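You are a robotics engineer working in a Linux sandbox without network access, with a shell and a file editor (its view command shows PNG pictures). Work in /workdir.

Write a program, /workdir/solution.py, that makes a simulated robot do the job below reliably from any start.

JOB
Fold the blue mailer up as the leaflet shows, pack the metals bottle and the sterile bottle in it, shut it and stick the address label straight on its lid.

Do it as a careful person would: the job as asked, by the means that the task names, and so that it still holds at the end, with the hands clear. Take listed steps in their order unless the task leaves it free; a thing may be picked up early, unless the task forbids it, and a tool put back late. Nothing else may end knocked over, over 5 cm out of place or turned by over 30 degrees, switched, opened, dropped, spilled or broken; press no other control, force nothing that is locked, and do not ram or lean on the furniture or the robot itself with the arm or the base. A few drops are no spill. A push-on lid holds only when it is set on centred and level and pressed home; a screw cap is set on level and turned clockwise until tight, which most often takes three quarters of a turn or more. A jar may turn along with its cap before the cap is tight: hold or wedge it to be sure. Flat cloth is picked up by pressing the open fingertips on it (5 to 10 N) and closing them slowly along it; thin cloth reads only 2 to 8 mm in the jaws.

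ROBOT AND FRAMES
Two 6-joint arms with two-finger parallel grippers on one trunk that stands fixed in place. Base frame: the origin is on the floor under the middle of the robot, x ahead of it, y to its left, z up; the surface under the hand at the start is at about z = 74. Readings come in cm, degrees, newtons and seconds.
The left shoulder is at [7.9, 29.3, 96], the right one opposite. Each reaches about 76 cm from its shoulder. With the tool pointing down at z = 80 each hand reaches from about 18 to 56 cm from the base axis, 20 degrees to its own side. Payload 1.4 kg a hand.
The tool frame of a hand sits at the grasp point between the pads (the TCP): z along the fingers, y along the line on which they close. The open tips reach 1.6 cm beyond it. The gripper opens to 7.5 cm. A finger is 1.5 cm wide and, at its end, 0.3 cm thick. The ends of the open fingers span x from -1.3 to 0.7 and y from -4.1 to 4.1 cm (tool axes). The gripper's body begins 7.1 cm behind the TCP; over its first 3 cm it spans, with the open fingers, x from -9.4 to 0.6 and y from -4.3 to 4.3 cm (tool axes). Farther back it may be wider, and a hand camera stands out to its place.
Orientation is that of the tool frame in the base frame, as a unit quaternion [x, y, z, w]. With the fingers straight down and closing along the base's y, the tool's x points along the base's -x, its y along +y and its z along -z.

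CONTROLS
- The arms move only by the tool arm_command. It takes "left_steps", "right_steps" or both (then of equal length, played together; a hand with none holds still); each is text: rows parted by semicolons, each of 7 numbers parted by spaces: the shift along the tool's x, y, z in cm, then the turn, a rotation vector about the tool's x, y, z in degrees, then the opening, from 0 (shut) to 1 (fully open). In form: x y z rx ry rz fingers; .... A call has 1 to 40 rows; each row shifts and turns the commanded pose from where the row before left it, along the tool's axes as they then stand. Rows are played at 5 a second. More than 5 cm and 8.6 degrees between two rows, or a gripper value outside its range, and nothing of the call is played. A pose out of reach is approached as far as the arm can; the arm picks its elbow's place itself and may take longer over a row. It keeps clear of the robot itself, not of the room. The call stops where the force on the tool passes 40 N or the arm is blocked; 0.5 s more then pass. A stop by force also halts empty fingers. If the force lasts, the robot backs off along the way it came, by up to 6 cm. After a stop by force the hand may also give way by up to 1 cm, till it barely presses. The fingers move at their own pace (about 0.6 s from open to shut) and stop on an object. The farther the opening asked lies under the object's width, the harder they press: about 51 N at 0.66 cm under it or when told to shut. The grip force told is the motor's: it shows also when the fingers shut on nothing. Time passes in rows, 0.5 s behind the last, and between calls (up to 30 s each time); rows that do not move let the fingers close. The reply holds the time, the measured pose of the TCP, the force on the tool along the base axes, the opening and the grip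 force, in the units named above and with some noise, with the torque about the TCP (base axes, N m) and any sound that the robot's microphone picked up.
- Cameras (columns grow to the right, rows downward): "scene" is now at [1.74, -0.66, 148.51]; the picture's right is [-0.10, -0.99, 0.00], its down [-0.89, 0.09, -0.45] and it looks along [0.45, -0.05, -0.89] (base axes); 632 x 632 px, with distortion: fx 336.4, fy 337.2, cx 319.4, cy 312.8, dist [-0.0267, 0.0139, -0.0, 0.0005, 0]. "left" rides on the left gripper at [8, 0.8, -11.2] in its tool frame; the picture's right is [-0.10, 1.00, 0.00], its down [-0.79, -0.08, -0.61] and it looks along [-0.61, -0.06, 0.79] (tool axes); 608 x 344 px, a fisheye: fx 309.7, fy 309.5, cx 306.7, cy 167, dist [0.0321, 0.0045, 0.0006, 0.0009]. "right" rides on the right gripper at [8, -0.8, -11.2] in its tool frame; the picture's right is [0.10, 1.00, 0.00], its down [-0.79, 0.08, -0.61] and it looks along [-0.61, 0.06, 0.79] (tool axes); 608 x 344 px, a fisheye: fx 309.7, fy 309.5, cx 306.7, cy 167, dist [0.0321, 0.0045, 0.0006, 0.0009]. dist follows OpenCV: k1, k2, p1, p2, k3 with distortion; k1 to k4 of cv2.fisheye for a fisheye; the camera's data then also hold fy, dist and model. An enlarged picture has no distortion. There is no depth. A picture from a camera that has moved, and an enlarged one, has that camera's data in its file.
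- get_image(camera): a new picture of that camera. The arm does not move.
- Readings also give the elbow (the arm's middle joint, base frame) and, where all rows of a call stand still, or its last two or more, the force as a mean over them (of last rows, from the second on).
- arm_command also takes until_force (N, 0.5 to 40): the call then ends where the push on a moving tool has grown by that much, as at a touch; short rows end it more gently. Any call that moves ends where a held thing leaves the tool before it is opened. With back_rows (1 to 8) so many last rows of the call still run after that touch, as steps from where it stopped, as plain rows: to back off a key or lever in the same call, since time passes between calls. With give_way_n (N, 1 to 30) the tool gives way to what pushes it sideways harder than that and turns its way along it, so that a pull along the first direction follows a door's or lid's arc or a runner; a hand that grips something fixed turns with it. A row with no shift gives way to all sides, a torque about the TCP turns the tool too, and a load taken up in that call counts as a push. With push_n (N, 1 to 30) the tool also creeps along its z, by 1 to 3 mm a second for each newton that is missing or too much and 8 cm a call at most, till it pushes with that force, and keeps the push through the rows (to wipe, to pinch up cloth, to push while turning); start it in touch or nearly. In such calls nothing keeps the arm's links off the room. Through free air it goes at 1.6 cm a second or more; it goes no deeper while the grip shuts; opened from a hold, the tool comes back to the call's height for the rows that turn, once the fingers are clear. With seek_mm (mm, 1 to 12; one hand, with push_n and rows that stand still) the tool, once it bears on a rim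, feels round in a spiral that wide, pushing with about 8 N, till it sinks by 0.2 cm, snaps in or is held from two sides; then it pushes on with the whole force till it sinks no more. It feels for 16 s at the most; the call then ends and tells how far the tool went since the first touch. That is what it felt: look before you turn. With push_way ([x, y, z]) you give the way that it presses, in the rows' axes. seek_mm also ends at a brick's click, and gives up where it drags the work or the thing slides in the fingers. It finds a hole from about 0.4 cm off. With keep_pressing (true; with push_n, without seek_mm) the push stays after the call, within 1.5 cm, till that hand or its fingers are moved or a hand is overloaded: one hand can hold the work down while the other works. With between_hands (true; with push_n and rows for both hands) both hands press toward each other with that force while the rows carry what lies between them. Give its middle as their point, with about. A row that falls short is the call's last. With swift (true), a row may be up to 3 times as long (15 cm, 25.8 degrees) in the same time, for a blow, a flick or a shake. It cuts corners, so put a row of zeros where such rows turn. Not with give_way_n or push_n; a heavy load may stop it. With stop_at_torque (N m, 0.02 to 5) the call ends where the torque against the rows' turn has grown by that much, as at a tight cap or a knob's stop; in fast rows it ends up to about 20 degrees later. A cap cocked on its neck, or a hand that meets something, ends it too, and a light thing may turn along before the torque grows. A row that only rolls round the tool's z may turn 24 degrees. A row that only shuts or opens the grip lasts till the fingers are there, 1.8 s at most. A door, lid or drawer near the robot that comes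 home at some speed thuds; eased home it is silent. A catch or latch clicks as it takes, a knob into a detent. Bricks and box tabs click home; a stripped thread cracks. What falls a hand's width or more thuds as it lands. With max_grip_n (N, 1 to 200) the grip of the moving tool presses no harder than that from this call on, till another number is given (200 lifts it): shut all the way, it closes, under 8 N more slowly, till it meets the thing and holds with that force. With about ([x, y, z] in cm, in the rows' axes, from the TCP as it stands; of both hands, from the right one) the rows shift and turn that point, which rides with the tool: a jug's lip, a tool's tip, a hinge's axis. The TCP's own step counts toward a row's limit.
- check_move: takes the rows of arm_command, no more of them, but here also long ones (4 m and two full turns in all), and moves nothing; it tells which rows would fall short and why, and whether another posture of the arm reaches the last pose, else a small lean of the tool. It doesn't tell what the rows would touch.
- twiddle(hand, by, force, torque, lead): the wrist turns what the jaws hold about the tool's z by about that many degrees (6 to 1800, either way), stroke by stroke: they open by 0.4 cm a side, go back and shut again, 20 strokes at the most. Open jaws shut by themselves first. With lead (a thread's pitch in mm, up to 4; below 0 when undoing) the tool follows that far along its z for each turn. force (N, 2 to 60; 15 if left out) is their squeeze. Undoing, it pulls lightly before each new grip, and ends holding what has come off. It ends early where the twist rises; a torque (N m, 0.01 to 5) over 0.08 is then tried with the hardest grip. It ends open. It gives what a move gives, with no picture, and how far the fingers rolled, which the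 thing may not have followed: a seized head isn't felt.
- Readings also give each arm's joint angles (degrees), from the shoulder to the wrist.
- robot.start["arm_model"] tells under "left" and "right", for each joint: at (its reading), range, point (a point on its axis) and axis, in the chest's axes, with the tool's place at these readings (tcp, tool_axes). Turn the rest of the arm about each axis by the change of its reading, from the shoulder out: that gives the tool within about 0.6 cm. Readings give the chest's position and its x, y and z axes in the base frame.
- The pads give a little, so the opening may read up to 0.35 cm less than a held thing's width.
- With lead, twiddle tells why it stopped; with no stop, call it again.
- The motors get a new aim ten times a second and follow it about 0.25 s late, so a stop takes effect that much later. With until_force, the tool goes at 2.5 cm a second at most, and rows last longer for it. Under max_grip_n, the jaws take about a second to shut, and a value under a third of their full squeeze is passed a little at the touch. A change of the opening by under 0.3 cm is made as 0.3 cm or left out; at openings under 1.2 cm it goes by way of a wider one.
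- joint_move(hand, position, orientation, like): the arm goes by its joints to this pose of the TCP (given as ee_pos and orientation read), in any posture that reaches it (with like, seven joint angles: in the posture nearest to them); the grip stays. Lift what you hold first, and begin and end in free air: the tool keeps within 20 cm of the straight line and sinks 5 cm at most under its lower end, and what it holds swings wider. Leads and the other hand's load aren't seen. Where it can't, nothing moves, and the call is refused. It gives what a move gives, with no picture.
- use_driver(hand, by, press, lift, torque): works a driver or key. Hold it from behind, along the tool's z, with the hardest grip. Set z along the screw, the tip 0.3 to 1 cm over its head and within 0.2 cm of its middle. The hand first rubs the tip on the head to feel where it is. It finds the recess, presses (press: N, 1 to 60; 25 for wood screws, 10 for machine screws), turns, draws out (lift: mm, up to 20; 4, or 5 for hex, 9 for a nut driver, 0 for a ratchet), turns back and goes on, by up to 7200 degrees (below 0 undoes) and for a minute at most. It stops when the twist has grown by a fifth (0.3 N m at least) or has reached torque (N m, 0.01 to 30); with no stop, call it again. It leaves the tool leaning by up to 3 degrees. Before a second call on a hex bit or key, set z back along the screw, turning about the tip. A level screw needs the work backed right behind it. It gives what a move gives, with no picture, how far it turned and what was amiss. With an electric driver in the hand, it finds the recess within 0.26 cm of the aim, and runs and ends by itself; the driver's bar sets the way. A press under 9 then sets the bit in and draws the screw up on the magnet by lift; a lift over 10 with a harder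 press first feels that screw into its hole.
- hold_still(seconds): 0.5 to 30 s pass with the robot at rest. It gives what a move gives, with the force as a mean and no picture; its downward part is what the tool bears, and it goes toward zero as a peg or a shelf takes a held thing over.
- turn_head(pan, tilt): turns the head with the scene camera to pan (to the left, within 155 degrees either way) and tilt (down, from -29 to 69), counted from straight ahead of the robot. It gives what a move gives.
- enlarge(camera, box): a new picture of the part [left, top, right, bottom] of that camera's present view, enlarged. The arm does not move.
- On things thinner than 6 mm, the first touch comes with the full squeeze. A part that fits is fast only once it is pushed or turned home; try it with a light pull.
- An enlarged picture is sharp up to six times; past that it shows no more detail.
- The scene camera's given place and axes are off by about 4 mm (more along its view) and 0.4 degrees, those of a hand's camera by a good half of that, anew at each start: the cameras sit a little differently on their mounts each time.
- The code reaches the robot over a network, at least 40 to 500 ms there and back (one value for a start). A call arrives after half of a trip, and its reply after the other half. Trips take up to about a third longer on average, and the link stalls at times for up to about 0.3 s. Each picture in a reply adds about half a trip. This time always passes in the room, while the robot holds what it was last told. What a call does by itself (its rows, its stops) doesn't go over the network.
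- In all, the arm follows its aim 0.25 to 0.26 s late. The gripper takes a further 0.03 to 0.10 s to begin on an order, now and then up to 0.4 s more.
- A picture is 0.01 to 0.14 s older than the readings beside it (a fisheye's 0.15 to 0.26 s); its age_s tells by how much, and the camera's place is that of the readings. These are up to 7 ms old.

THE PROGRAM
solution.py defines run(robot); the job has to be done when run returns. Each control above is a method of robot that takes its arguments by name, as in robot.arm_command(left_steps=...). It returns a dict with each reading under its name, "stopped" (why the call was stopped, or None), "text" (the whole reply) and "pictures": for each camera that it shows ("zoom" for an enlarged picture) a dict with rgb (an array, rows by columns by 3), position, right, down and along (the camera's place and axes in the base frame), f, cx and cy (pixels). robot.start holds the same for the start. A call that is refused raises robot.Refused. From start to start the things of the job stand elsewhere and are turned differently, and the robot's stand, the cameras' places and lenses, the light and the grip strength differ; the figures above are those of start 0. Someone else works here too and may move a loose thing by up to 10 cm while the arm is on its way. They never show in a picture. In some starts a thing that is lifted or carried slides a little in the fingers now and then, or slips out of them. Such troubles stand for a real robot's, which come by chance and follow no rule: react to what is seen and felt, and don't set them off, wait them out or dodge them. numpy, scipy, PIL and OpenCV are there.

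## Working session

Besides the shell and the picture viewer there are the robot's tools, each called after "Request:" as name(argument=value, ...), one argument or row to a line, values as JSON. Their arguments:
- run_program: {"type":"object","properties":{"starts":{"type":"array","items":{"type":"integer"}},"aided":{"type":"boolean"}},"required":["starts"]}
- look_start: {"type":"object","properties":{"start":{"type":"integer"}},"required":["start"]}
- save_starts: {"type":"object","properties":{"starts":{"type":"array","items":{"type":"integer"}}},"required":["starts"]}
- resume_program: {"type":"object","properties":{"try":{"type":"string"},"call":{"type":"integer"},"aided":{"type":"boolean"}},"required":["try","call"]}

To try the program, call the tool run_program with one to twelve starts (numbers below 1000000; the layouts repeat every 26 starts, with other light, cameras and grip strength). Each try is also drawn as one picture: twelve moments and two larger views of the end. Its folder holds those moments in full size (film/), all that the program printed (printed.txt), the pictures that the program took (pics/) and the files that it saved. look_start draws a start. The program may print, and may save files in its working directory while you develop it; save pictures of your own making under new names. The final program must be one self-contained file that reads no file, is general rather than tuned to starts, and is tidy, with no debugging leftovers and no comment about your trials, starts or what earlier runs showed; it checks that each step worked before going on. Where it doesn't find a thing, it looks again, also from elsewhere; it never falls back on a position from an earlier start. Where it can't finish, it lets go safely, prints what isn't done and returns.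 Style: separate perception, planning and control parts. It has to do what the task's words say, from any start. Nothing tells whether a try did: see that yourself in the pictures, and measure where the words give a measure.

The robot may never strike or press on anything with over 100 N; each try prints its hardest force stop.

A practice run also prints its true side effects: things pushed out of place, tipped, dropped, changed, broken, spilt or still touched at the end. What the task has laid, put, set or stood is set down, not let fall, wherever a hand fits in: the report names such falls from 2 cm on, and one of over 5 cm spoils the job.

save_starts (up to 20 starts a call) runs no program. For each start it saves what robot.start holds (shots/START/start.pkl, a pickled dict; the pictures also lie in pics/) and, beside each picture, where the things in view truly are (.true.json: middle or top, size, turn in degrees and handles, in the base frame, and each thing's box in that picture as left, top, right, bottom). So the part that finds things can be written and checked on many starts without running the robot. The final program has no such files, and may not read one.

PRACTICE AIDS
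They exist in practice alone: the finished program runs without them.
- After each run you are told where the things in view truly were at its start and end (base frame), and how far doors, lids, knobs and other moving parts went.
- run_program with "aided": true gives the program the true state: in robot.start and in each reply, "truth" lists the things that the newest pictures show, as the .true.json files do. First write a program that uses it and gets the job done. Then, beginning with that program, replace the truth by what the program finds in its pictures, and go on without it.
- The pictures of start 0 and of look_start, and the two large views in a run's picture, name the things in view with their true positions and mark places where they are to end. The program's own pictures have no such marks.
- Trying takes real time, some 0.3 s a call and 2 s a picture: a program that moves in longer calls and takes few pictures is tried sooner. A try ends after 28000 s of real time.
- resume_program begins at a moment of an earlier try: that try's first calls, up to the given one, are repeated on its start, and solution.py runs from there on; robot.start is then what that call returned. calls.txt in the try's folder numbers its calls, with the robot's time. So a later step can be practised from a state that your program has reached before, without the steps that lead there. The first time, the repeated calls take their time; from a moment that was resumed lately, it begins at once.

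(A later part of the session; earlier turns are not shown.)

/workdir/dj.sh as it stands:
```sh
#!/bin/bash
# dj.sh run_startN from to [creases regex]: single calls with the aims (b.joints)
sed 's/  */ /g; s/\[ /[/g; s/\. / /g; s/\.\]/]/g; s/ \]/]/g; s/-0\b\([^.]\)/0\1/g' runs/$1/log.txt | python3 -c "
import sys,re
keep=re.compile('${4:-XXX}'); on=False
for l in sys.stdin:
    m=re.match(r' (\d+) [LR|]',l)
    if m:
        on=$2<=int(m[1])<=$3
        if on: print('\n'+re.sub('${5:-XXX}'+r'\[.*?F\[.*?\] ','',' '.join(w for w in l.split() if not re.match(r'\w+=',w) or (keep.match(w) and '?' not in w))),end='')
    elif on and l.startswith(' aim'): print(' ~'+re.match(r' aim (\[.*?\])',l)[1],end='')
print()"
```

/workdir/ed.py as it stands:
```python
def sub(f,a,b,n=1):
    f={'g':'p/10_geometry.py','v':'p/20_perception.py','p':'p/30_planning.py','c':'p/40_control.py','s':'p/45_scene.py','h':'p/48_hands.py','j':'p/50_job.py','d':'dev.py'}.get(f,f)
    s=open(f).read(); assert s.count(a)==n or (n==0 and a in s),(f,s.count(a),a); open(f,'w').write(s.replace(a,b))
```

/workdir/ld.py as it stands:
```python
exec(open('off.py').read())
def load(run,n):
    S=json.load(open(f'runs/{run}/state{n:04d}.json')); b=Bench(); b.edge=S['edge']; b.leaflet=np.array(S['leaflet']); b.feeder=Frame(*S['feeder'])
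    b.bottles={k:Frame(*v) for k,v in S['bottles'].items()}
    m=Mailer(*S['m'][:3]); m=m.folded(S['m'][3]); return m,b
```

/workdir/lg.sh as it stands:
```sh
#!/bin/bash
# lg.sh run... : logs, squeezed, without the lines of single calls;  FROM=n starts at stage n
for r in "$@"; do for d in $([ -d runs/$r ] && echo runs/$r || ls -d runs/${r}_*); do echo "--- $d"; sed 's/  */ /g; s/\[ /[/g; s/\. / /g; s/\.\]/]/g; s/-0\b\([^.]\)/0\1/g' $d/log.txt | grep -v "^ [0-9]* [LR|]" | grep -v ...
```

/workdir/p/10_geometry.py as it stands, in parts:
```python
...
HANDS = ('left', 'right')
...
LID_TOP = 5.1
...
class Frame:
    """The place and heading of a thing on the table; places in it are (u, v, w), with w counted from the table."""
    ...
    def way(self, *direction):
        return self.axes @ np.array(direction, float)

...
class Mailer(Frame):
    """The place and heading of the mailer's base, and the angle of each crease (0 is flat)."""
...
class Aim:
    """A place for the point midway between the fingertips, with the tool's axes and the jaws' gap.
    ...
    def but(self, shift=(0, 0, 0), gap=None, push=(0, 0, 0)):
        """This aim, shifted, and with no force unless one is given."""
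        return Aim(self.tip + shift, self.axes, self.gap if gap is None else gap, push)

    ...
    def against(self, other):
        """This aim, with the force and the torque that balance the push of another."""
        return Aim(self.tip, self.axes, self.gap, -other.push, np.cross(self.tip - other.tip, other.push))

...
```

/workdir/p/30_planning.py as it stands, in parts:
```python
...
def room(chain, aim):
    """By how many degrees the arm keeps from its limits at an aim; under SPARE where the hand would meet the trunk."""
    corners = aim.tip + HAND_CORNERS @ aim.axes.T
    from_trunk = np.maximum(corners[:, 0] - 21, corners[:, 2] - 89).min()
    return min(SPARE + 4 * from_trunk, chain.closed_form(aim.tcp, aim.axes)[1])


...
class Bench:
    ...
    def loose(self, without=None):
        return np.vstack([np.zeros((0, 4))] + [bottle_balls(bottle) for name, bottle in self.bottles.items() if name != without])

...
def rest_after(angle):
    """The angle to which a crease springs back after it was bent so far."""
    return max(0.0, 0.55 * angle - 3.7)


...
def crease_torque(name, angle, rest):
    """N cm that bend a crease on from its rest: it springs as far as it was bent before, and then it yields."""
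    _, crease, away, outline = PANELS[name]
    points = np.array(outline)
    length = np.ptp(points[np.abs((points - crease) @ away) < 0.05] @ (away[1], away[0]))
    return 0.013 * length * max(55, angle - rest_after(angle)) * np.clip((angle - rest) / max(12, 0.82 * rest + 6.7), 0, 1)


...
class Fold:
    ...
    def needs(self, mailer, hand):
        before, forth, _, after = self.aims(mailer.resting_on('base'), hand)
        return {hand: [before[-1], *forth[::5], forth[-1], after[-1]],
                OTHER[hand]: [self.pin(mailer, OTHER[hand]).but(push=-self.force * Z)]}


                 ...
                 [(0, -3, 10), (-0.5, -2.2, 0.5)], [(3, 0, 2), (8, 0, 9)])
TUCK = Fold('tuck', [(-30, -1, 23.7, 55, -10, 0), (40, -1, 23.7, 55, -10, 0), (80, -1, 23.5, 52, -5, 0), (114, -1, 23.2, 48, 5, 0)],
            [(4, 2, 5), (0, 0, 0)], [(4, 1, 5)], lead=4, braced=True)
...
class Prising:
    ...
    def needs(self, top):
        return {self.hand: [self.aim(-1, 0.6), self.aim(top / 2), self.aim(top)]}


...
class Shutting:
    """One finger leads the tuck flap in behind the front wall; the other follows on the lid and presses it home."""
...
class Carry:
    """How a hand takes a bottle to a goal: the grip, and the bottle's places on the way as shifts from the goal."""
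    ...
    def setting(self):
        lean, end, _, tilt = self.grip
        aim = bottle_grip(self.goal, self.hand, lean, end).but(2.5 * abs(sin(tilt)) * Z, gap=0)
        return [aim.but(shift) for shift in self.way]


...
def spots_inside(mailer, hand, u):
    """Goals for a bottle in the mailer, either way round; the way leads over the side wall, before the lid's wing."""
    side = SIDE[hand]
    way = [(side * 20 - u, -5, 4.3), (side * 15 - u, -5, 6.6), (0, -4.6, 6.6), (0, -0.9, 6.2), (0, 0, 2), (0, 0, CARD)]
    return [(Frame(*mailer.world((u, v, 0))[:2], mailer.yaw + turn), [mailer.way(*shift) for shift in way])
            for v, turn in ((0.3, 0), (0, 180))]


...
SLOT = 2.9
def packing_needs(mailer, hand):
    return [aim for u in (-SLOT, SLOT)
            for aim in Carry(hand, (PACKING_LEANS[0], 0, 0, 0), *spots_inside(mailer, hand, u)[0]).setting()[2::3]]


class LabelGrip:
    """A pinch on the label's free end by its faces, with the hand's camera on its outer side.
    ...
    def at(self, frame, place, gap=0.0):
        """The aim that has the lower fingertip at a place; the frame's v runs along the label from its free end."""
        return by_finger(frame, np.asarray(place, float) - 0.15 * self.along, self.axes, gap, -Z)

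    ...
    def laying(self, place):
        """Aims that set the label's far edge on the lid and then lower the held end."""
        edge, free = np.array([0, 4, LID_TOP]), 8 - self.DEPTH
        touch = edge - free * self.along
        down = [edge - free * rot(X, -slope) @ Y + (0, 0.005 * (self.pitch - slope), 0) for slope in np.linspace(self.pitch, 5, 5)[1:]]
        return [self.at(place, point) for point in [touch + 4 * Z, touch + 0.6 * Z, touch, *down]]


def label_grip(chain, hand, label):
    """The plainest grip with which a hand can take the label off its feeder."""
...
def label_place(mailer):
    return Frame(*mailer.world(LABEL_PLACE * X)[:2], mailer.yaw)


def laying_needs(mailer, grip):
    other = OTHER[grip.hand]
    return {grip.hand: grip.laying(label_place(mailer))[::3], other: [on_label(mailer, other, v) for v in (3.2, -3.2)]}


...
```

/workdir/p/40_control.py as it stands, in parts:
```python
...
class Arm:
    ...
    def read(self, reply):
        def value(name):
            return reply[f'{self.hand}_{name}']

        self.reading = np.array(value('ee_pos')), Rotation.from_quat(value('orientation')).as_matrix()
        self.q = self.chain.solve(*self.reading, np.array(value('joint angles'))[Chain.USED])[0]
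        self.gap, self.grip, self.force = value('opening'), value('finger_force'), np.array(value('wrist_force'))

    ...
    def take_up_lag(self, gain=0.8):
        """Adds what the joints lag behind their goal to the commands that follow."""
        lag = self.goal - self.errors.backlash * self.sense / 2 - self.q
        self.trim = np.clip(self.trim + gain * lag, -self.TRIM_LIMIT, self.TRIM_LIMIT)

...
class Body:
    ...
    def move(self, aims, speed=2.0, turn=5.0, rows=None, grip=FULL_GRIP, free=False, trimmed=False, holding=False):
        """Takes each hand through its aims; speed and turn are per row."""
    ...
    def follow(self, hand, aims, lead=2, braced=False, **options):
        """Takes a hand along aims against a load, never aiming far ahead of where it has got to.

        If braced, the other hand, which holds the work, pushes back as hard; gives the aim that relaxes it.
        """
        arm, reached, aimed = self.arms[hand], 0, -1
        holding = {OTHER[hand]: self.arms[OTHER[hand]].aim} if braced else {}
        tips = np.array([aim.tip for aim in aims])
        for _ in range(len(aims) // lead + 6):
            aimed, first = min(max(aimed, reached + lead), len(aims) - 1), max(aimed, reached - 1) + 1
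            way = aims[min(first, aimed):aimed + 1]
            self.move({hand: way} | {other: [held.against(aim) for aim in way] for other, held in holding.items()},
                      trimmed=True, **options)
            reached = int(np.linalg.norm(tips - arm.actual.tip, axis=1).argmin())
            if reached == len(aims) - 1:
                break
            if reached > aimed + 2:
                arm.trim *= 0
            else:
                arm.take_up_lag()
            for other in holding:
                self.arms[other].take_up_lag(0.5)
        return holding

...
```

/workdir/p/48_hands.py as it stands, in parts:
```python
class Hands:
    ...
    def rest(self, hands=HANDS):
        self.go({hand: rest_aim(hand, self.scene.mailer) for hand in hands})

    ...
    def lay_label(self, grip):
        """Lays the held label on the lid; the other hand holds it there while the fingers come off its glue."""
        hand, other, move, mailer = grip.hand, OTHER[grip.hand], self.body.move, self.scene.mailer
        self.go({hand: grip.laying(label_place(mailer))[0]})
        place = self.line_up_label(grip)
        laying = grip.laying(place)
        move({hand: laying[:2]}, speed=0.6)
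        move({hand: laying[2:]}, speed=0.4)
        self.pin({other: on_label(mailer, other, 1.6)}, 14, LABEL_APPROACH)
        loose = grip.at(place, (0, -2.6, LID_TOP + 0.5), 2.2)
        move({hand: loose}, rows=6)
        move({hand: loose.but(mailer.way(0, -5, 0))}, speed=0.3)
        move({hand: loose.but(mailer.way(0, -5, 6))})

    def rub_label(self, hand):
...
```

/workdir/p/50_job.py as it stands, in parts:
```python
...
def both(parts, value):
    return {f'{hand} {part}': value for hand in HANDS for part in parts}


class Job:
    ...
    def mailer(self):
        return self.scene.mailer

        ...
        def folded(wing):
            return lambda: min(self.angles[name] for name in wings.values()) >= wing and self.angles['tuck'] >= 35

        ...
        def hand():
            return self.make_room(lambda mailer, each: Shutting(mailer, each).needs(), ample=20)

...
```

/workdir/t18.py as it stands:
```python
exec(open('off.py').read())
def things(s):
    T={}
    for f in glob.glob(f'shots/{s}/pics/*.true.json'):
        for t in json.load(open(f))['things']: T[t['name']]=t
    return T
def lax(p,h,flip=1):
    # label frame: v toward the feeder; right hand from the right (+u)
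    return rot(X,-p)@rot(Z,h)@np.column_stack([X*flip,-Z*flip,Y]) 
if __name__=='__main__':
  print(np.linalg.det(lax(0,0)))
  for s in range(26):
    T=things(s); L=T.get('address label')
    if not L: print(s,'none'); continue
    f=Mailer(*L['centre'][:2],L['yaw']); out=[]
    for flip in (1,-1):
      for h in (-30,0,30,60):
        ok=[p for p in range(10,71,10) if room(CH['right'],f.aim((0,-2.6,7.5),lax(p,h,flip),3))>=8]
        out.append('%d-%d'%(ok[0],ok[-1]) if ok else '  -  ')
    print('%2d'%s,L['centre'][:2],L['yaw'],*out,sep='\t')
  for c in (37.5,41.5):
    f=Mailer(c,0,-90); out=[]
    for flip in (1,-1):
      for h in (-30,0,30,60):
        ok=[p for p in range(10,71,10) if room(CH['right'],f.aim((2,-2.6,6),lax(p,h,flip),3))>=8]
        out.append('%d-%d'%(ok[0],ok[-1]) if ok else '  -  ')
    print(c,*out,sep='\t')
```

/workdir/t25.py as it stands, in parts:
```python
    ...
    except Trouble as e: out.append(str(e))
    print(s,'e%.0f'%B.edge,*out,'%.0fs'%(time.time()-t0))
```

Request:
resume_program(
  try="120_start12",
  call=468,
  aided=true,
)

```text
start 12: the program ran to its end; ended at 1269 s after 134 calls; force stops 0; side effects: none; picture: runs/122_start12/film.png
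truly, at the start (base frame, cm): blue mailer middle [33.8, -8.6, 74.1], turned -50.0 degrees; metals bottle middle [47.0, 21.2, 75.7], turned -152.0 degrees; blue mailer inside top [34.1, -8.3, 74.2], turned -50.0 degrees; sterile bottle middle [37.1, 40.9, 75.7], turned 29.0 degrees; address label middle [38.4, -35.5, 81.5], turned -71.0 degrees; blue mailer front wall middle [27.8, -13.5, 74.1], turned to 0.0 degrees (shut 90.0, open 0.0); blue mailer right front ear middle [35.4, -22.4, 74.1], turned to -0.0 degrees (shut 90.0, open 0.0); blue mailer right outer wall middle [41.5, -17.9, 74.1], turned to 0.0 degrees (shut 90.0, open 0.0); blue mailer left front ear middle [20.5, -4.5, 74.1], turned to -0.0 degrees (shut 90.0, open 0.0); blue mailer back wall middle [39.8, -3.6, 74.1], turned to -0.0 degrees (shut 90.0, open 0.0); blue mailer left outer wall middle [26.1, 0.7, 74.1], turned to -0.0 degrees (shut 90.0, open 0.0); blue mailer right wall top middle [43.3, -20.0, 74.1], turned to 0.0 degrees (shut 90.0, open 0.0); blue mailer right back ear middle [47.1, -12.6, 74.1], turned to 0.0 degrees (shut 90.0, open 0.0); blue mailer right inner wall middle [45.0, -22.0, 74.1], turned to 0.0 degrees (shut 90.0, open 0.0); blue mailer left wall top middle [24.3, 2.8, 74.1], turned to 0.0 degrees (shut 90.0, open 0.0); blue mailer left back ear middle [32.2, 5.3, 74.1], turned to 0.0 degrees (shut 90.0, open 0.0)
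truly, at the end (base frame, cm): blue mailer middle [41.5, 6.1, 74.1], turned -90.0 degrees; metals bottle middle [45.2, 51.9, 75.7], turned -90.0 degrees; blue mailer inside top [41.9, 6.1, 74.2], turned -90.0 degrees; sterile bottle middle [33.3, 52.0, 75.7], turned -89.0 degrees; address label middle [38.4, -35.5, 81.5], turned -71.0 degrees; blue mailer right lid wing middle [46.1, -4.4, 84.5], turned to 15.9 degrees (shut 90.0, open 0.0); blue mailer right wall top middle [41.4, -3.3, 79.1], turned to 95.8 degrees (shut 90.0, open 0.0); blue mailer right outer wall middle [41.4, -3.5, 76.6], turned to 89.5 degrees (shut 90.0, open 0.0); blue mailer right inner wall middle [41.4, -3.0, 76.6], turned to 83.3 degrees (shut 90.0, open 0.0); blue mailer right front ear middle [38.4, -3.2, 76.4], turned to 89.5 degrees (shut 90.0, open 0.0); blue mailer right back ear middle [44.4, -3.3, 76.4], turned to 89.5 degrees (shut 90.0, open 0.0); label feeder middle [42.5, -34.1, 77.7], turned -71.0 degrees; blue mailer left lid wing middle [46.2, 16.6, 84.5], turned to 14.7 degrees (shut 90.0, open 0.0); blue mailer tuck flap middle [44.5, 6.1, 90.3], turned to 65.7 degrees (shut 90.0, open 0.0); blue mailer left wall top middle [41.5, 15.5, 79.1], turned to 85.2 degrees (shut 90.0, open 0.0); blue mailer left front ear middle [38.5, 15.5, 76.4], turned to 89.5 degrees (shut 90.0, open 0.0)
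truly, parts that move: blue mailer front wall turns from 90 (shut) to 0 (open) degrees: 0 at the start, 0 to 157 on the way, 90.3 at the end; blue mailer right front ear turns from 90 (shut) to 0 (open) degrees: -0 at the start, -51.6 to 147.8 on the way, 89.5 at the end; blue mailer right outer wall turns from 90 (shut) to 0 (open) degrees: 0 at the start, -0.5 to 90.5 on the way, 89.5 at the end; blue mailer left front ear turns from 90 (shut) to 0 (open) degrees: -0 at the start, -51.6 to 150 on the way, 89.5 at the end; blue mailer back wall turns from 90 (shut) to 0 (open) degrees: -0 at the start, -0.2 to 153.4 on the way, 90.3 at the end; blue mailer left outer wall turns from 90 (shut) to 0 (open) degrees: -0 at the start, -6 to 90.6 on the way, 89.5 at the end; blue mailer right wall top turns from 90 (shut) to 0 (open) degrees: 0 at the start, 0 to 103.6 on the way, 95.8 at the end; blue mailer right back ear turns from 90 (shut) to 0 (open) degrees: 0 at the start, -26.7 to 143.7 on the way, 89.5 at the end
GAVE UP 6 folding the wings and the tuck flap #602 the lid's flaps do not stay in
```

```bash
cd /workdir; ./lg.sh 121_start9; ./lg.sh 122_start12; cat v/t25.txt | cut -c1-230
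```

```text
--- runs/121_start9
== 8 shutting the lid
 side#737 lid=-1(0) tuck=61(60)
 look#748 (39.8 5.4 -89)d[-0.1 0.2]+0 ov0.96 lid=32? LW=100(109)
 side#751 lid=32?(32) tuck=65(57)
 shut#751-775 left
 look#778 (38.9 6.4 -89)d[0 0.2]+0 ov0.97 lid=91?(59) LW=100(92)
 side#781 lid=91?(88) tuck=88?(75)
 done #781 t0 cpu8
== 9 sticking the label on
 label#786 exp [49.2 -29.5 240 ] 7.5 seen [48.9 -29.4 240 ] true [48.9, -29.6, 81.5] -120.0 0 on box [36 9.4 7.5] -31
 find#786 label [49 -29 240] d [0 0.2] 0
 take_label#786-793 (np.float64(-10.0), np.float64(35.0))
 label#795 exp [48.9 -29.4 240 ] 7.5 seen None true [38.7, 4.7, 84.0] -89.0 27 on box [1.5 -0.2 10 ] 0
 label#798 exp [39.1 4.4 -88.7] 10.4 seen [38.7 4.9 -89.3] true [38.9, 4.7, 84.0] -89.0 27 on box [1.5 0 10 ] 0
 label#800 exp [39.1 4.4 -88.7] 10.4 seen [38 4.3 -88.7] true [38.9, 4.0, 83.6] -88.0 27 on box [2.2 0 9.6] 1
 !lay_label#796-809: [32 4 81] is out of reach
GAVE UP [32 4 81] is out of reach
--- runs/122_start12
== 6 folding the wings and the tuck flap
 tow#472-479 right -> [42 10 -89]
 look#482 (41.7 10.1 -89)d[0 0]+1 ov0.97 
 push_round#486-495 left tuck 0.0
 look#518 (42.0 11.1 -91)d[0.1 0 ]+1 ov0.97 LW=15 RW=18
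 side#521 lid=1?(4) tuck=66(45)
 tow#521-528 right -> [42 8 -91]
 look#530 (41.7 8.3 -91)d[0 0]+1 ov0.97 
 look#558 (41.9 9.1 -94)d[0.1 0 ]+0 ov0.97 LW=15 RW=20
 side#561 lid=1?(3) tuck=66(51)
 tow#561-568 right -> [42 6 -94]
 look#570 (41.6 6.2 -94)d[0.1 0 ]+0 ov0.97 
 look#599 (41.5 6.1 -90)d[0 0]+0 ov0.97 LW=15 RW=16
 side#602 lid=1?(4) tuck=66(48)
GAVE UP the lid's flaps do not stay in
0 e29 ste(15, 0, 0, 0)>[ 45  52 -90] slide16/21[ 40   3 244] slide6/6[ 42   0 281] slide3/3[ 42   0 266] | sight[9, 9] met(34, 180, 15, 0)>[ 42  -3 446] ste(40, 0, 0, 0)>[ 43   3 266] 4s
1 e34 slide5/5[ 47  -4 -81] slide3/3[ 47  -4 -93] | sight[9, 9] slide3/3[ 44  -4 -93] met(40, 0, 0, 0)>[ 44  -7 -93] ste(40, 180, 30, 0)>[44 -1 87] 2s
2 e19 met(15, 0, 0, 0)>[ 42  52 -90] TROUBLE TROUBLE slide11/11[ 40   4 -88] | sight[8, 9] TROUBLE TROUBLE TROUBLE TROUBLE TROUBLE the sterile bottle is not in the mailer 6s
3 e20 met(15, 0, 0, 0)>[ 45  52 -90] slide16/23[ 42  -2 -23] slide11/11[  40    4 -102] slide4/4[ 40   4 -85] | sight[9, 9] TROUBLE TROUBLE TROUBLE TROUBLE TROUBLE the sterile bottle is not in the mailer 82s
4 e25 slide6/6[  40    4 -101] slide3/3[ 40   4 -86] | sight[9, 9] TROUBLE TROUBLE TROUBLE TROUBLE TROUBLE the metals bottle is not in the mailer 149s
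5 e25 met(45, 180, 0, 12)>[45 52 90] ste(15, 180, 0, 0)>[33 52 90] slide17/17[  40    4 -102] slide4/4[ 40   4 -85] | sight[9, 9] TROUBLE TROUBLE TROUBLE TROUBLE TROUBLE the metals bottle is not in the mailer 139s
6 e30 met(15, 0, 0, 0)>[ 43  52 -90] slide6/6[ 43   4 -87] | sight[9, 9] ste(34, 0, 0, 0)>[ 43   1 -87] met(40, 0, 0, 0)>[ 43   7 -87] 1s
7 e24 slide7/7[ 40   4 -79] slide3/3[ 40   4 -94] | sight[9, 9] ste(40, 0, 0, 0)>[ 40   1 -94] met(40, 0, 0, 0)>[ 41   7 -94] 1s
8 e30 slide5/5[ 42   0 -98] slide3/3[ 42   0 -87] | sight[9, 9] ste(40, 0, 15, 0)>[ 42  -3 -87] met(40, 0, 0, 0)>[ 42   3 -87] 1s
9 e30 slide15/23[ 41   2 219] slide9/9[ 43   0 282] slide4/4[ 43   0 265] | sight[9, 9] ste(40, 0, 0, 0)>[ 43  -3 265] met(40, 0, 0, 0)>[ 44   3 265] 4s
10 e30 ste(15, 0, 0, 0)>[ 43  52 -90] slide12/12[ 42   2 -78] slide4/4[ 42   2 -95] | sight[9, 9] met(40, 180, 0, 0)>[42 -1 85] ste(40, 0, 0, 0)>[ 43   5 -95] 2s
11 e30 slide10/10[ 42   4 -78] slide4/4[ 42   4 -95] | sight[9, 9] met(40, 180, 0, 0)>[42  1 85] ste(40, 180, -15, 0)>[42  7 85] 2s
12 e20 slide8/8[  34    0 -102] slide4/4[ 34   0 -85] | sight[8, 9] slide6/6[ 42   0 -85] met(40, 0, 0, 0)>[ 43  -3 -85] ste(40, 180, 0, 0)>[42  3 95] 3s
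13 e24 met(15, 0, 0, 0)>[ 45  52 -90] ste(15, 180, 0, 0)>[33 52 90] slide9/9[ 40   4 -81] slide3/3[ 40   4 -94] | sight[9, 9] met(34, 0, 0, 0)>[ 40   1 -94] ste(15, 180, 0, 0)>[45 52 90] ste(40, 180, 0, 0)>[40  7 86] 2s
14 e21 met(15, 0, 0, 0)>[ 45  52 -90] ste(0, 0, 0, 0)>[ 33  52 -90] slide9/9[ 40   4 -79] slide4/4[ 40   4 -95] | sight[9, 9] met(34, 0, 0, 0)>[ 40   1 -95] ste(15, 0, 0, 0)>[ 45  52 -90] ste(40, 0, 0, 0)>[ 41   7 -95] 2s
15 e20 slide14/14[ 40   4 -78] slide4/4[ 40   4 -95] | sight[9, 9] ste(34, 180, -15, 0)>[40  1 85] met(40, 180, -30, 0)>[40  7 85] 3s
16 e24 slide5/5[ 40   4 -84] | sight[9, 9] TROUBLE TROUBLE TROUBLE TROUBLE TROUBLE the sterile bottle is not in the mailer 66s
17 e19 slide4/4[ 35  -2 -86] | sight[9, 9] slide5/5[ 42  -2 -86] met(40, 180, 0, 0)>[42 -5 94] ste(0, 0, 30, 24)>[ 45  52 -90] ste(40, 0, 0, 0)>[ 42   1 -86] 2s
18 e26 slide16/16[ 40   4 282] slide4/4[ 40   4 265] | sight[9, 9] met(40, 0, -15, 0)>[ 40   1 265] ste(40, 0, 0, 0)>[ 41   7 265] 3s
19 e25 | sight[9, 9] slide4/4[ 41   2 -90] ste(40, 0, 0, 0)>[ 41  -1 -90] met(40, 0, -15, 0)>[ 41   5 -90] 1s
20 e25 | sight[9, 9] slide4/4[ 42   6 -92] ste(40, 0, 0, 0)>[ 42   3 -92] met(40, 180, 15, 0)>[42  9 88] 1s
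21 e30 ste(30, 0, 0, 0)>[ 46  52 -90] slide7/7[ 42  -8 -78] slide4/4[ 42  -8 -95] | sight[9, 9] met(40, 180, 0, 0)>[ 42 -11  85] ste(40, 0, 0, 0)>[ 43  -5 -95] 2s
22 e24 slide13/13[  39    4 -102] slide4/4[ 39   4 -85] | sight[9, 9] slide3/3[ 42   2 -85] met(40, 180, 0, 0)>[42 -1 95] ste(40, 180, 0, 0)>[42  5 95] 2s
23 e30 slide13/21[ 47   2 220] slide9/9[ 43   4 282] slide4/4[ 43   4 265] | sight[9, 9] met(40, 0, -15, 0)>[ 43   1 265] ste(40, 180, 0, 0)>[ 43   7 445] 3s
24 e36 slide8/8[ 48   4 -78] slide4/4[ 48   4 -95] | sight[9, 9] slide3/3[ 47   6 -95] met(40, 180, 0, 0)>[47  3 85] ste(40, 0, 0, 0)>[ 48   9 -95] 2s
25 e25 slide10/10[  40    4 -102] slide4/4[ 40   4 -85] | sight[9, 9] TROUBLE TROUBLE TROUBLE TROUBLE TROUBLE the sterile bottle is not in the mailer 97s
```

```bash
cd /workdir && ./dj.sh 122_start12 482 517 'lid|tuck|W'
```

```text
483 R[13.8 5.2 13.2]6.0/0 <62 F[-1 -5 1] | [0 0] -1 ~[13.8 5.4 13.5]
485 R[6.7 5.6 9.6]6.0/0 <72 F[1 2 1] | [0 0] -1 ~[6.6 5.4 9.5]
486 R[6.6 5.5 9.4]0.1/51 <72 F[1 1 3] | [0 0] -1 ~[6.6 5.4 9.5]
487 L[-3.2 10.1 22.3]0.0/38 <58 F[-1 -1 2] R[6.6 5.6 9.4]0.1/51 <72 F[1 1 3] | [-0.1 0.1] -1 ~[-3 10.1 22.4]
488 L[0.9 8.2 17.7]0.0/38 <55 F[0 -7 0] R[6.6 5.6 9.4]0.1/51 <72 F[1 1 3] | [-0.1 0.1] -1 ~[1 8.1 17.4]
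489 L[0.9 6.6 18.3]0.0/38 <55 F[-1 6 -1] R[6.6 5.5 9.5]0.1/51 <72 F[0 0 -2] | [0 0] 0 ~[1 6.5 18.4] ~[6.6 5.4 9.5]
490 L[0.8 5.2 18.3]0.0/38 <55 F[-1 9 2] R[6.7 5.7 9.5]0.1/51 <72 F[1 -3 -4] | [-0.2 0.2] 1 tuck=19 ~[1 5.2 18.5] ~[6.6 5.4 9.5]
491 L[0.8 3.8 17.7]0.0/38 <55 F[-3 9 2] R[6.5 5.7 9.7]0.1/51 <72 F[1 -2 -5] | [-0.4 0.5] 1 tuck=50 ~[1 3.9 18.1] ~[6.6 5.4 9.5]
492 L[1 2.7 16.7]0.0/38 <53 F[-1 6 3] R[6.3 5.6 10.1]0.1/51 <73 F[1 -1 -7] | [-0.6 0.5] 1 tuck=82 ~[1 2.8 16.7] ~[6.6 5.4 9.5]
493 L[1 2.9 15.4]0.0/38 <50 F[-1 4 3] R[6.2 5.7 10.1]0.1/51 <73 F[1 2 -7] | [-0.6 0.5] 0 tuck=114 ~[1 2.7 15.5] ~[6.6 5.4 9.5]
494 L[1.1 2.3 14.2]0.0/38 <47 F[0 2 2] R[6.4 5 9.6]0.1/51 <72 F[-1 8 -5] | [-0.3 -0.5] 0 tuck=127 ~[1 2.9 14.8] ~[6.6 5.4 9.5]
495 L[-3.1 4.4 22.5]0.0/38 <54 F[2 -8 -1] R[6.7 5.5 9.5]0.1/51 <72 F[1 -4 2] | [0.1 0] -1 tuck=66 ~[-3 4.4 22.6] ~[6.6 5.4 9.5]
496 L[-14.4 12.1 13.3]5.5/0 <63 F[1 -7 0] R[6.7 5.6 9.5]0.1/51 <72 F[0 -3 1] | [0.1 0.1] -1 tuck=66 ~[-14.2 12 13.4]
497 L[-11.3 11.3 9.1]5.5/0 <62 F[0 -2 1] R[6.7 5.6 9.5]0.1/51 <72 F[1 -3 2] | [0.1 0.1] -1 tuck=66 ~[-11.2 11.5 9.4]
498 L[-11.2 8.9 9.2]5.5/0 <62 F[-2 6 -1] R[6.7 5.5 9.5]0.1/51 <72 F[-1 4 -2] | [0.1 -0.1] -1 tuck=66 ~[-11.2 8.8 9.4] ~[6.6 5.4 9.5]
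499 L[-9.4 5.2 9.5]5.5/0 <64 F[-2 6 -1] R[6.3 6.8 10.2]0.1/51 <72 F[-1 1 -3] | [-0.5 2.4] -2 ~[-10.5 6.5 9.5] ~[6.6 5.4 9.5]
500 L[-6.6 4.7 9.5]2.7/2 <73 F[-5 1 -2] R[6 4 9.6]0.1/51 <73 F[1 7 -2] | [-0.5 -2.1] 1 tuck=66 ~[-6.9 5.1 9.5] ~[6.6 5.4 9.5]
501 L[-6.5 5.2 9.5]0.1/51 <73 F[-1 3 0] R[6.3 5.2 9.5]0.1/52 <72 F[1 -5 0] | [-0.4 -0.3] 0 ~[-6.6 5.2 9.5] ~[6.6 5.4 9.5]
504 L[-6.5 5.2 9.5]0.1/52 <72 F[-2 3 0] R[14.2 11.9 13.4]5.4/0 <62 F[0 -7 0] | [-0.4 -0.4] 0 tuck=66 ~[14.2 12 13.4]
505 L[-6.5 5.2 9.5]0.1/51 <72 F[-1 3 0] R[11.4 11.6 9.4]5.4/0 <62 F[0 0 2] | [-0.4 -0.4] 0 tuck=66 ~[11.2 11.5 9.4]
506 L[-6.6 5.1 9.5]0.1/51 <72 F[2 -4 1] R[11.4 9 9.1]5.4/0 <62 F[-1 6 -1] | [-0.5 -0.5] 0 tuck=66 ~[-6.6 5.2 9.5] ~[11.2 8.8 9.4]
507 L[-6.5 6.3 9.9]0.1/51 <73 F[2 -4 2] R[9.5 4.5 9.5]5.4/0 <64 F[-1 5 -2] | [-0.1 1.5] 0 ~[-6.6 5.2 9.5] ~[10.5 6.5 9.5]
508 L[-6.3 4 9.4]0.1/51 <73 F[-1 3 2] R[6.9 5.2 9.6]2.6/1 <72 F[2 -2 2] | [-0.3 -2] 1 lid=-2 tuck=66 ~[-6.6 5.2 9.5] ~[6.9 5.1 9.5]
509 L[-6.7 5.5 9.6]0.1/51 <72 F[-1 1 -2] R[6.6 5.4 9.7]0.1/51 <72 F[2 -5 1] | [-0.7 0] 0 ~[-6.6 5.2 9.5] ~[6.6 5.2 9.5]
510 L[-6.8 5.6 9.5]0.1/51 <72 F[0 0 -2] R[7.3 6.3 9.9]2.6/0 <72 F[0 -5 1] | [-0.7 0.1] 0 tuck=66 ~[7.5 5.6 9.5]
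511 L[-6.8 5.6 9.6]0.1/51 <72 F[0 -1 -2] R[11.4 6.4 9.2]5.5/0 <67 F[-2 4 -2] | [-0.7 0.2] 0 tuck=66 ~[11.3 6.6 9.5]
512 L[-6.8 5.6 9.6]0.1/51 <72 F[0 1 -2] R[15.3 6.5 13.2]5.5/0 <67 F[-1 0 -4] | [-0.8 0.2] 0 tuck=66 ~[15.3 6.6 13.5]
513 L[-7.4 6.5 9.6]2.6/0 <72 F[3 -5 1] R[15.3 6.6 13.3]5.5/0 <67 F[-1 1 -2] | [-1 0.2] -3 tuck=66 ~[-7.5 5.6 9.5]
514 L[-11.4 6.7 9.5]5.5/0 <67 F[3 -5 0] R[15.3 6.6 13.3]5.5/0 <67 F[-1 0 -1] | [-1 0.2] -3 tuck=66 ~[-11.3 6.6 9.5]
515 L[-15.3 6.6 13.3]5.5/0 <66 F[0 1 -2] R[15.3 6.6 13.4]5.5/0 <67 F[-1 0 -3] | [-1 0.2] -3 ~[-15.3 6.6 13.5]
```

```bash
cd /workdir && sed -n '/^def bottle_grip/,$p' p/30_planning.py
```

```text
def bottle_grip(bottle, hand, lean, end=0.0, askew=0.0, tilt=0.0):
    """Open jaws about a lying bottle, leaning toward one of its ends; they may be askew and tilted across it."""
    axes = rot(Z, end + askew) @ rot(Y, tilt) @ attitude(hand, 0, lean)
    return bottle.aim(np.array([0, 0.3 if end else -0.7, 2.1 + 2.5 * abs(sin(tilt))]) + TIP * axes[:, 2], axes, 7.0)


class Carry:
    """How a hand takes a bottle to a goal: the grip, and the bottle's places on the way as shifts from the goal."""

    def __init__(self, hand, grip, goal, way):
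        self.hand, self.grip, self.goal, self.way = hand, grip, goal, way

    def taking(self, bottle):
        aim = bottle_grip(bottle, self.hand, *self.grip)
        return [aim.but(-9 * aim.axes[:, 2]), aim.but(2 * Z - 2.5 * aim.axes[:, 2]), aim]

    def setting(self):
        lean, end, _, tilt = self.grip
        aim = bottle_grip(self.goal, self.hand, lean, end).but(2.5 * abs(sin(tilt)) * Z, gap=0)
        return [aim.but(shift) for shift in self.way]


def plan_carry(chain, hand, bottle, goals, leans, balls):
    """The plainest grip with which a bottle can be taken to the first possible of some goals; None if there is none.

    Each goal is a frame for the bottle with the shifts that lead to it.
    """
    grips = sorted(itertools.product(leans, (0, 180), (0, -15, 15, -30, 30), (0, -12, 12, -24, 24)),
                   key=lambda grip: abs(grip[0] - leans[0]) / 3 + abs(grip[2]) + 2 * abs(grip[3]))

    def in_reach(aims):
        return all(room(chain, aim) > SPARE for aim in aims)

    for grip in grips:
        taking = Carry(hand, grip, None, None).taking(bottle)
        if in_reach(taking) and all(clearance(chain, hand, aim, balls) > 0.6 for aim in taking):
            for goal, way in goals:
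                carry = Carry(hand, grip, goal, way)
                if in_reach(carry.setting()):
                    return carry
    return None


def spots_aside(hand, bottle, bench, others, card, suits):
    """Goals for a bottle that are clear of some points of card and that suit it, the best first."""
    spots = grid(np.arange(max(33, bench.edge + 7), 56, 3), -SIDE[hand] * np.arange(36, 53, 4), [TABLE])
    spots = [spot for spot in spots if distance([spot], others) > 7 and cdist([spot], card).min() > 7]
    spots.sort(key=lambda spot: abs(spot[0] - 44) / 2 - abs(spot[1]) + 0.1 * np.linalg.norm(spot - bottle.origin))
    frames = (Frame(*spot[:2], yaw) for spot in spots for yaw in (-90, 90, -60, 120, -120, 60))
    return [(frame, [4.3 * Z, 0.8 * Z, 0 * Z]) for frame in itertools.islice(filter(suits, frames), 24)]


def spots_inside(mailer, hand, u):
    """Goals for a bottle in the mailer, either way round; the way leads over the side wall, before the lid's wing."""
    side = SIDE[hand]
    way = [(side * 20 - u, -5, 4.3), (side * 15 - u, -5, 6.6), (0, -4.6, 6.6), (0, -0.9, 6.2), (0, 0, 2), (0, 0, CARD)]
    return [(Frame(*mailer.world((u, v, 0))[:2], mailer.yaw + turn), [mailer.way(*shift) for shift in way])
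            for v, turn in ((0.3, 0), (0, 180))]


def is_inside(mailer, bottle):
    u, v, _ = mailer.local(bottle.origin)
    return mailer.angles['front'] > 70 and abs(u) < 8 and abs(v) < 4


ASIDE_LEANS = (15, 0, 30, 45)
PACKING_LEANS = (40, 34)
SLOT = 2.9


def packing_needs(mailer, hand):
    return [aim for u in (-SLOT, SLOT)
            for aim in Carry(hand, (PACKING_LEANS[0], 0, 0, 0), *spots_inside(mailer, hand, u)[0]).setting()[2::3]]


class LabelGrip:
    """A pinch on the label's free end by its faces, with the hand's camera on its outer side.

    The jaws lie in a plane through that end, which rises toward the hand by the pitch and is twisted about the
    label's length. In this plane the fingers are turned by the heading.
    """

    DEPTH = 1.4
    DROOP = 6.0

    def __init__(self, hand, heading, pitch, twist=0.0):
        side = SIDE[hand]
        self.hand, self.heading, self.pitch = hand, heading, pitch
        self.along = rot(X, -pitch) @ Y
        self.axes = (rot(X, -pitch) @ rot(Y, side * twist) @ rot(Z, side * heading)
                     @ np.column_stack([side * X, -side * Z, Y]))

    def at(self, frame, place, gap=0.0):
        """The aim that has the lower fingertip at a place; the frame's v runs along the label from its free end."""
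        return by_finger(frame, np.asarray(place, float) - 0.15 * self.along, self.axes, gap, -Z)

    def taking(self, label):
        under = np.array([0, -4, FEEDER_TOP]) + self.DEPTH * self.along
        held = np.array([0, -1.65, FEEDER_TOP]) - (2.35 - self.DEPTH) * self.along
        return [self.at(label, under - (0, 3, 0.1), 3.6), self.at(label, under - (0, 0.1, 0.1), 3.6),
                self.at(label, (under + held) / 2 + (0, 0, 0.1), 1.7), self.at(label, held)]

    def peeling(self, label):
        return [self.at(label, (0, self.DEPTH - 4 + 0.45 * rise, FEEDER_TOP + rise)) for rise in (1, 6, 9)]

    def hovering(self, place):
        """Where the label's middle hangs at the first aim for laying it: its frame, its height and its slope."""
        slope = self.pitch + self.DROOP
        middle = np.array([0, 4, LID_TOP + 4]) - (8 - self.DEPTH) * self.along + (4 - self.DEPTH) * rot(X, -slope) @ Y
        return Frame(*place.world(middle)[:2], place.yaw), middle[2], slope

    def laying(self, place):
        """Aims that set the label's far edge on the lid and then lower the held end."""
        edge, free = np.array([0, 4, LID_TOP]), 8 - self.DEPTH
        touch = edge - free * self.along
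        down = [edge - free * rot(X, -slope) @ Y + (0, 0.005 * (self.pitch - slope), 0) for slope in np.linspace(self.pitch, 5, 5)[1:]]
        return [self.at(place, point) for point in [touch + 4 * Z, touch + 0.6 * Z, touch, *down]]


def label_grip(chain, hand, label):
    """The plainest grip with which a hand can take the label off its feeder."""
    def cost(angles):
        grip = LabelGrip(hand, *angles)
        aims = grip.taking(label)[:2] + grip.peeling(label)[-1:]
        strain = max(0, 10 - min(room(chain, aim) for aim in aims))
        return strain ** 2 + np.linalg.norm((np.array(angles) - (-10, 35, 0)) * (1, 0.6, 1.5))

    return LabelGrip(hand, *min(grid(range(-40, 31, 5), range(15, 61, 5), range(-20, 31, 5)), key=cost))


def label_place(mailer):
    return Frame(*mailer.world(LABEL_PLACE * X)[:2], mailer.yaw)


def laying_needs(mailer, grip):
    other = OTHER[grip.hand]
    return {grip.hand: grip.laying(label_place(mailer))[::3], other: [on_label(mailer, other, v) for v in (3.2, -3.2)]}


LABEL_APPROACH = [(2, 1, 7), (0, 0, 1)]


def on_label(mailer, hand, v):
    """Nearly shut fingertips on the middle line of the label's place."""
    axes = attitude(hand, 22, 0, 90)
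    return mailer.aim((LABEL_PLACE, v, LID_TOP + standoff(axes, Z)), axes, 0.6)
```

```bash
cd /workdir && cat > e4.py <<'EOF'
exec(open('ed.py').read())
sub('p','''0.013 * length * max(55, angle - rest_after(angle)) * np.clip''','''0.013 * length * (18 + 0.35 * angle) * np.clip''')
sub('g','''        """This aim, with the force and the torque that balance the push of another."""
        return Aim(self.tip, self.axes, self.gap, -other.push, np.cross(self.tip - other.tip, other.push))''',
'''        """This aim, with the force and the torque that balance some of the push of another; friction bears the rest."""
        return Aim(self.tip, self.axes, self.gap, -0.4 * other.push, 0.4 * np.cross(self.tip - other.tip, other.push))''')
sub('c','''            for other in holding:
                self.arms[other].take_up_lag(0.5)
''','')
sub('c','''pushes back as hard; gives''','''pushes back; gives''')
sub('p','''(114, -1, 23.2, 48, 5, 0)''','''(110, -1, 23.2, 48, 4, 0)''')
EOF
python3 e4.py; cat > t54.py <<'EOF'
exec(open('ld.py').read())
BOX={'back':89,'front':88,'tuck':50,'left wing':95,'right wing':95}|both(['outer','front ear','back ear'],90)|both(['top'],92)|both(['inner'],87)
for pose in ((40,4,-85),(40,4,-90),(40,4,-95),(42,4,-85),(42,0,-85),(44,0,-85),(42,8,-85)):
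    m=Mailer(*pose).folded(BOX)
    for u in (-SLOT,SLOT):
      print(pose,u,[[int(room(CH['left'],a)) for a in Carry('left',(lean,0,0,0),*spots_inside(m,'left',u)[0]).setting()] for lean in (40,34,28)])
EOF
python3 t54.py
```

```text
(40, 4, -85) -2.9 [[0, 1, 6, 21, 25, 25], [1, 2, 8, 23, 27, 27], [3, 5, 10, 25, 29, 29]]
(40, 4, -85) 2.9 [[0, 1, 8, 23, 27, 27], [1, 2, 10, 25, 29, 29], [3, 5, 12, 27, 31, 31]]
(40, 4, -90) -2.9 [[6, 6, 7, 22, 26, 26], [7, 7, 9, 24, 27, 27], [10, 10, 11, 26, 30, 30]]
(40, 4, -90) 2.9 [[6, 6, 7, 22, 26, 26], [7, 7, 9, 24, 27, 27], [10, 10, 11, 26, 30, 30]]
(40, 4, -95) -2.9 [[13, 11, 8, 23, 27, 27], [15, 13, 10, 25, 29, 29], [17, 15, 12, 27, 31, 31]]
(40, 4, -95) 2.9 [[13, 11, 6, 21, 25, 25], [15, 13, 8, 23, 27, 27], [17, 15, 10, 25, 29, 29]]
(42, 4, -85) -2.9 [[7, 9, 14, 29, 33, 33], [9, 10, 16, 31, 35, 35], [11, 13, 18, 33, 37, 37]]
(42, 4, -85) 2.9 [[7, 9, 16, 31, 35, 35], [9, 10, 18, 33, 37, 37], [11, 13, 20, 35, 39, 39]]
(42, 0, -85) -2.9 [[7, 9, 14, 29, 33, 33], [9, 10, 16, 31, 35, 35], [11, 13, 18, 33, 37, 37]]
(42, 0, -85) 2.9 [[7, 9, 16, 31, 35, 35], [9, 10, 18, 33, 37, 37], [11, 13, 20, 35, 39, 39]]
(44, 0, -85) -2.9 [[15, 17, 22, 37, 41, 41], [17, 18, 24, 39, 43, 43], [19, 21, 26, 41, 45, 45]]
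(44, 0, -85) 2.9 [[15, 17, 24, 39, 43, 43], [17, 18, 26, 41, 45, 45], [19, 21, 28, 43, 47, 47]]
(42, 8, -85) -2.9 [[7, 9, 14, 29, 33, 33], [9, 10, 16, 31, 35, 35], [11, 13, 18, 33, 37, 37]]
(42, 8, -85) 2.9 [[7, 9, 16, 31, 35, 35], [9, 10, 18, 33, 37, 37], [11, 13, 20, 35, 39, 39]]
```

```bash
cd /workdir && cat > e5.py <<'EOF'
exec(open('ed.py').read())
sub('p','''.setting()[2::3]]''','''.setting()[::2]]''')
sub('p','''        return [self.at(place, point) for point in [touch + 4 * Z, touch + 0.6 * Z, touch, *down]]
''','''        return [self.at(place, point) for point in [touch + 4 * Z, touch + 0.6 * Z, touch, *down]]

    def leaving(self, place):
        """Aims that open the jaws, draw the lower finger from under the label and lift the hand."""
        return [self.at(place, (0, v, LID_TOP + w), 2.2) for v, w in ((-2.6, 0.5), (-6.2, 0.5), (-6.4, 6))]
''')
sub('p','''    return {grip.hand: grip.laying(label_place(mailer))[::3], other:''','''    place = label_place(mailer)
    return {grip.hand: grip.laying(place)[::3] + grip.leaving(place)[1:], other:''')
sub('h','''        loose = grip.at(place, (0, -2.6, LID_TOP + 0.5), 2.2)
        move({hand: loose}, rows=6)
        move({hand: loose.but(mailer.way(0, -5, 0))}, speed=0.3)
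        move({hand: loose.but(mailer.way(0, -5, 6))})
''','''        loose, clear, lifted = grip.leaving(place)
        move({hand: loose}, rows=6)
        move({hand: clear}, speed=0.3)
        move({hand: lifted})
''')
EOF
python3 e5.py; cat > t55.py <<'EOF'
exec(open('ld.py').read())
for x in (37,39,41,43,45,47):
  for y in (-6,4):
    m=Mailer(x,y,-90); print(x,y,end=' ')
    for hd in (35,45,60):
        N=laying_needs(m,LabelGrip('right',hd,22)); print([int(room(CH['right'],a)) for a in N['right']],end=' ')
    print([int(room(CH['left'],a)) for a in N['left']])
EOF
python3 t55.py; sed -i 's/^    print(s,/    print(s,/' t25.py; timeout 500 python3 t25.py 2 3 4 5 16 25 | cut -c1-250
```

```text
37 -6 [-2, -18, -23, -27, -4] [-10, -29, -34, -43, -17] [-19, -35, -39, -51, -34] [36, 38]
37 4 [-2, -3, -4, -17, -4] [-2, -4, -8, -17, -3] [-5, -16, -20, -24, -9] [52, 38]
39 -6 [3, -14, -19, -23, 0] [-5, -23, -27, -36, -12] [-12, -27, -31, -42, -24] [26, 46]
39 4 [4, 4, 3, -9, 0] [5, -2, -5, -9, -1] [-1, -13, -16, -21, -6] [49, 46]
41 -6 [5, -10, -14, -19, 0] [-1, -17, -21, -29, -7] [-6, -20, -24, -34, -16] [15, 48]
41 4 [12, 9, 6, -1, 0] [11, 0, -2, -5, 0] [1, -9, -12, -17, -3] [46, 54]
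43 -6 [8, -6, -10, -14, 5] [2, -12, -16, -23, -3] [-1, -14, -18, -27, -10] [4, 38]
43 4 [20, 11, 8, 6, 5] [13, 3, 0, -2, 5] [4, -5, -8, -13, 0] [42, 53]
45 -6 [11, -1, -5, -10, 8] [6, -7, -10, -17, 1] [2, -9, -12, -20, -4] [-7, 28]
45 4 [23, 13, 10, 9, 13] [16, 6, 3, 0, 13] [8, -1, -4, -9, 3] [32, 50]
47 -6 [14, 1, -1, -6, 10] [9, -2, -6, -12, 4] [6, -3, -7, -14, 0] [-19, 18]
47 4 [25, 15, 13, 11, 21] [18, 9, 6, 2, 15] [11, 2, 0, -5, 6] [19, 47]
2 e19 met(15, 0, 0, 0)>[ 42  52 -90] TROUBLE TROUBLE slide11/11[ 40   4 -88] | sight[8, 9] slide3/3[ 42   4 -88] TROUBLE TROUBLE TROUBLE TROUBLE TROUBLE the sterile bottle is not in the mailer 7s
3 e20 met(15, 0, 0, 0)>[ 45  52 -90] slide16/23[ 42  -2 -23] slide11/11[  40    4 -102] slide4/4[ 40   4 -85] | sight[9, 9] slide3/3[ 43   4 -85] ste(40, 180, 0, 0)>[43  1 95] met(40, 0, 0, 0)>[ 43   7 -85] 5s
4 e25 slide6/6[  40    4 -101] slide3/3[ 40   4 -86] | sight[9, 9] slide3/3[ 43   4 -86] met(40, 0, 0, 0)>[ 44   1 -86] ste(40, 0, 0, 0)>[ 43   7 -86] 2s
5 e25 met(45, 180, 0, 12)>[45 52 90] ste(15, 180, 0, 0)>[33 52 90] slide17/17[  40    4 -102] slide4/4[ 40   4 -85] | sight[9, 9] slide3/3[ 43   4 -85] met(34, 180, 0, 0)>[43  1 95] ste(15, 180, 0, 0)>[45 52 90] ste(40, 180, 0, 0)>[43  7 95] 5s
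16 e24 slide5/5[ 40   4 -84] | sight[9, 9] slide4/4[ 44   0 -84] ste(40, 180, 0, 0)>[44 -3 96] met(40, 0, 0, 0)>[ 44   3 -84] 3s
25 e25 slide10/10[  40    4 -102] slide4/4[ 40   4 -85] | sight[9, 9] slide3/3[ 43   4 -85] ste(40, 180, 0, 0)>[43  1 95] met(40, 0, 0, 0)>[ 43   7 -85] 3s
```

```bash
cd /workdir && cat > t56.py <<'EOF'
exec(open('ld.py').read())
BOX={'back':89,'front':88,'tuck':60,'lid':30,'left wing':95,'right wing':95}|both(['outer','front ear','back ear'],90)|both(['top'],92)|both(['inner'],87)
R=lambda N:'/'.join('%d'%min(room(CH[h],a) for a in N[h]) for h in HANDS if h in N)
for x in (40,42,44,46,48):
  for y in (0,4,8,12):
    m=Mailer(x,y,-90).folded(BOX); print(x,y,'shutL',R(Shutting(m,'left').needs()),'shutR',R(Shutting(m,'right').needs()),'pack',R({'left':packing_needs(m,'left')}),'lay',*[R(laying_needs(m,LabelGrip('right',hd,22))) for hd in (25,35,45)])
m=Mailer(40,4,-90)
import sys
exec(open('t18.py').read().split('def lax')[0])
print([(s,int(label_grip(CH['right'],'right',Frame(*things(s)['address label']['centre'][:2],things(s)['address label']['yaw'])).heading)) for s in range(26)])
print({k:(v['centre'],v['yaw']) for k,v in things(2).items() if 'bottle' in k})
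EOF
python3 t56.py
```

```text
40 0 shutL 30/29 shutR 29/30 pack 6 lay 45/-4 45/-5 45/-16
40 4 shutL 30/30 shutR 28/30 pack 6 lay 48/-4 48/-5 48/-6
40 8 shutL 30/32 shutR 28/24 pack 6 lay 49/-4 49/-5 49/-5
40 12 shutL 30/34 shutR 27/3 pack 6 lay 50/-4 50/-5 50/-5
42 0 shutL 38/28 shutR 28/38 pack 14 lay 35/2 35/-2 35/-12
42 4 shutL 38/30 shutR 28/33 pack 14 lay 44/2 44/1 44/-4
42 8 shutL 38/32 shutR 28/15 pack 14 lay 46/2 46/1 46/1
42 12 shutL 38/34 shutR 22/-4 pack 14 lay 46/2 46/1 46/1
44 0 shutL 38/27 shutR 27/38 pack 22 lay 24/10 24/0 24/-8
44 4 shutL 40/28 shutR 23/24 pack 22 lay 38/10 38/8 38/-1
44 8 shutL 41/26 shutR 17/6 pack 22 lay 42/10 42/9 42/5
44 12 shutL 40/21 shutR 8/-13 pack 22 lay 43/10 43/9 43/9
46 0 shutL 30/13 shutR 13/30 pack 30 lay 12/13 12/2 12/-5
46 4 shutL 38/14 shutR 9/14 pack 30 lay 26/18 26/10 26/1
46 8 shutL 38/12 shutR 2/-3 pack 30 lay 37/18 37/17 37/8
46 12 shutL 38/7 shutR -6/-23 pack 30 lay 39/18 39/17 39/14
48 0 shutL 19/-2 shutR -2/19 pack 38 lay 0/14 0/5 0/-1
48 4 shutL 33/-1 shutR -6/4 pack 36 lay 13/22 13/12 13/4
48 8 shutL 36/-3 shutR -13/-13 pack 34 lay 25/26 25/18 25/10
48 12 shutL 35/-7 shutR -22/-34 pack 34 lay 34/26 34/25 34/16
[(0, -15), (1, -10), (2, -10), (3, -30), (4, -15), (5, -10), (6, -15), (7, -10), (8, -10), (9, -10), (10, -10), (11, -10), (12, -10), (13, -10), (14, -10), (15, -10), (16, -10), (17, -10), (18, -10), (19, -10), (20, -20), (21, -10), (22, -10), (23, -10), (24, -10), (25, -10)]
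{'metals bottle': ([41.4, 19.5, 75.7], -75.0), 'sterile bottle': ([54.9, 20.7, 75.7], -139.0)}
```

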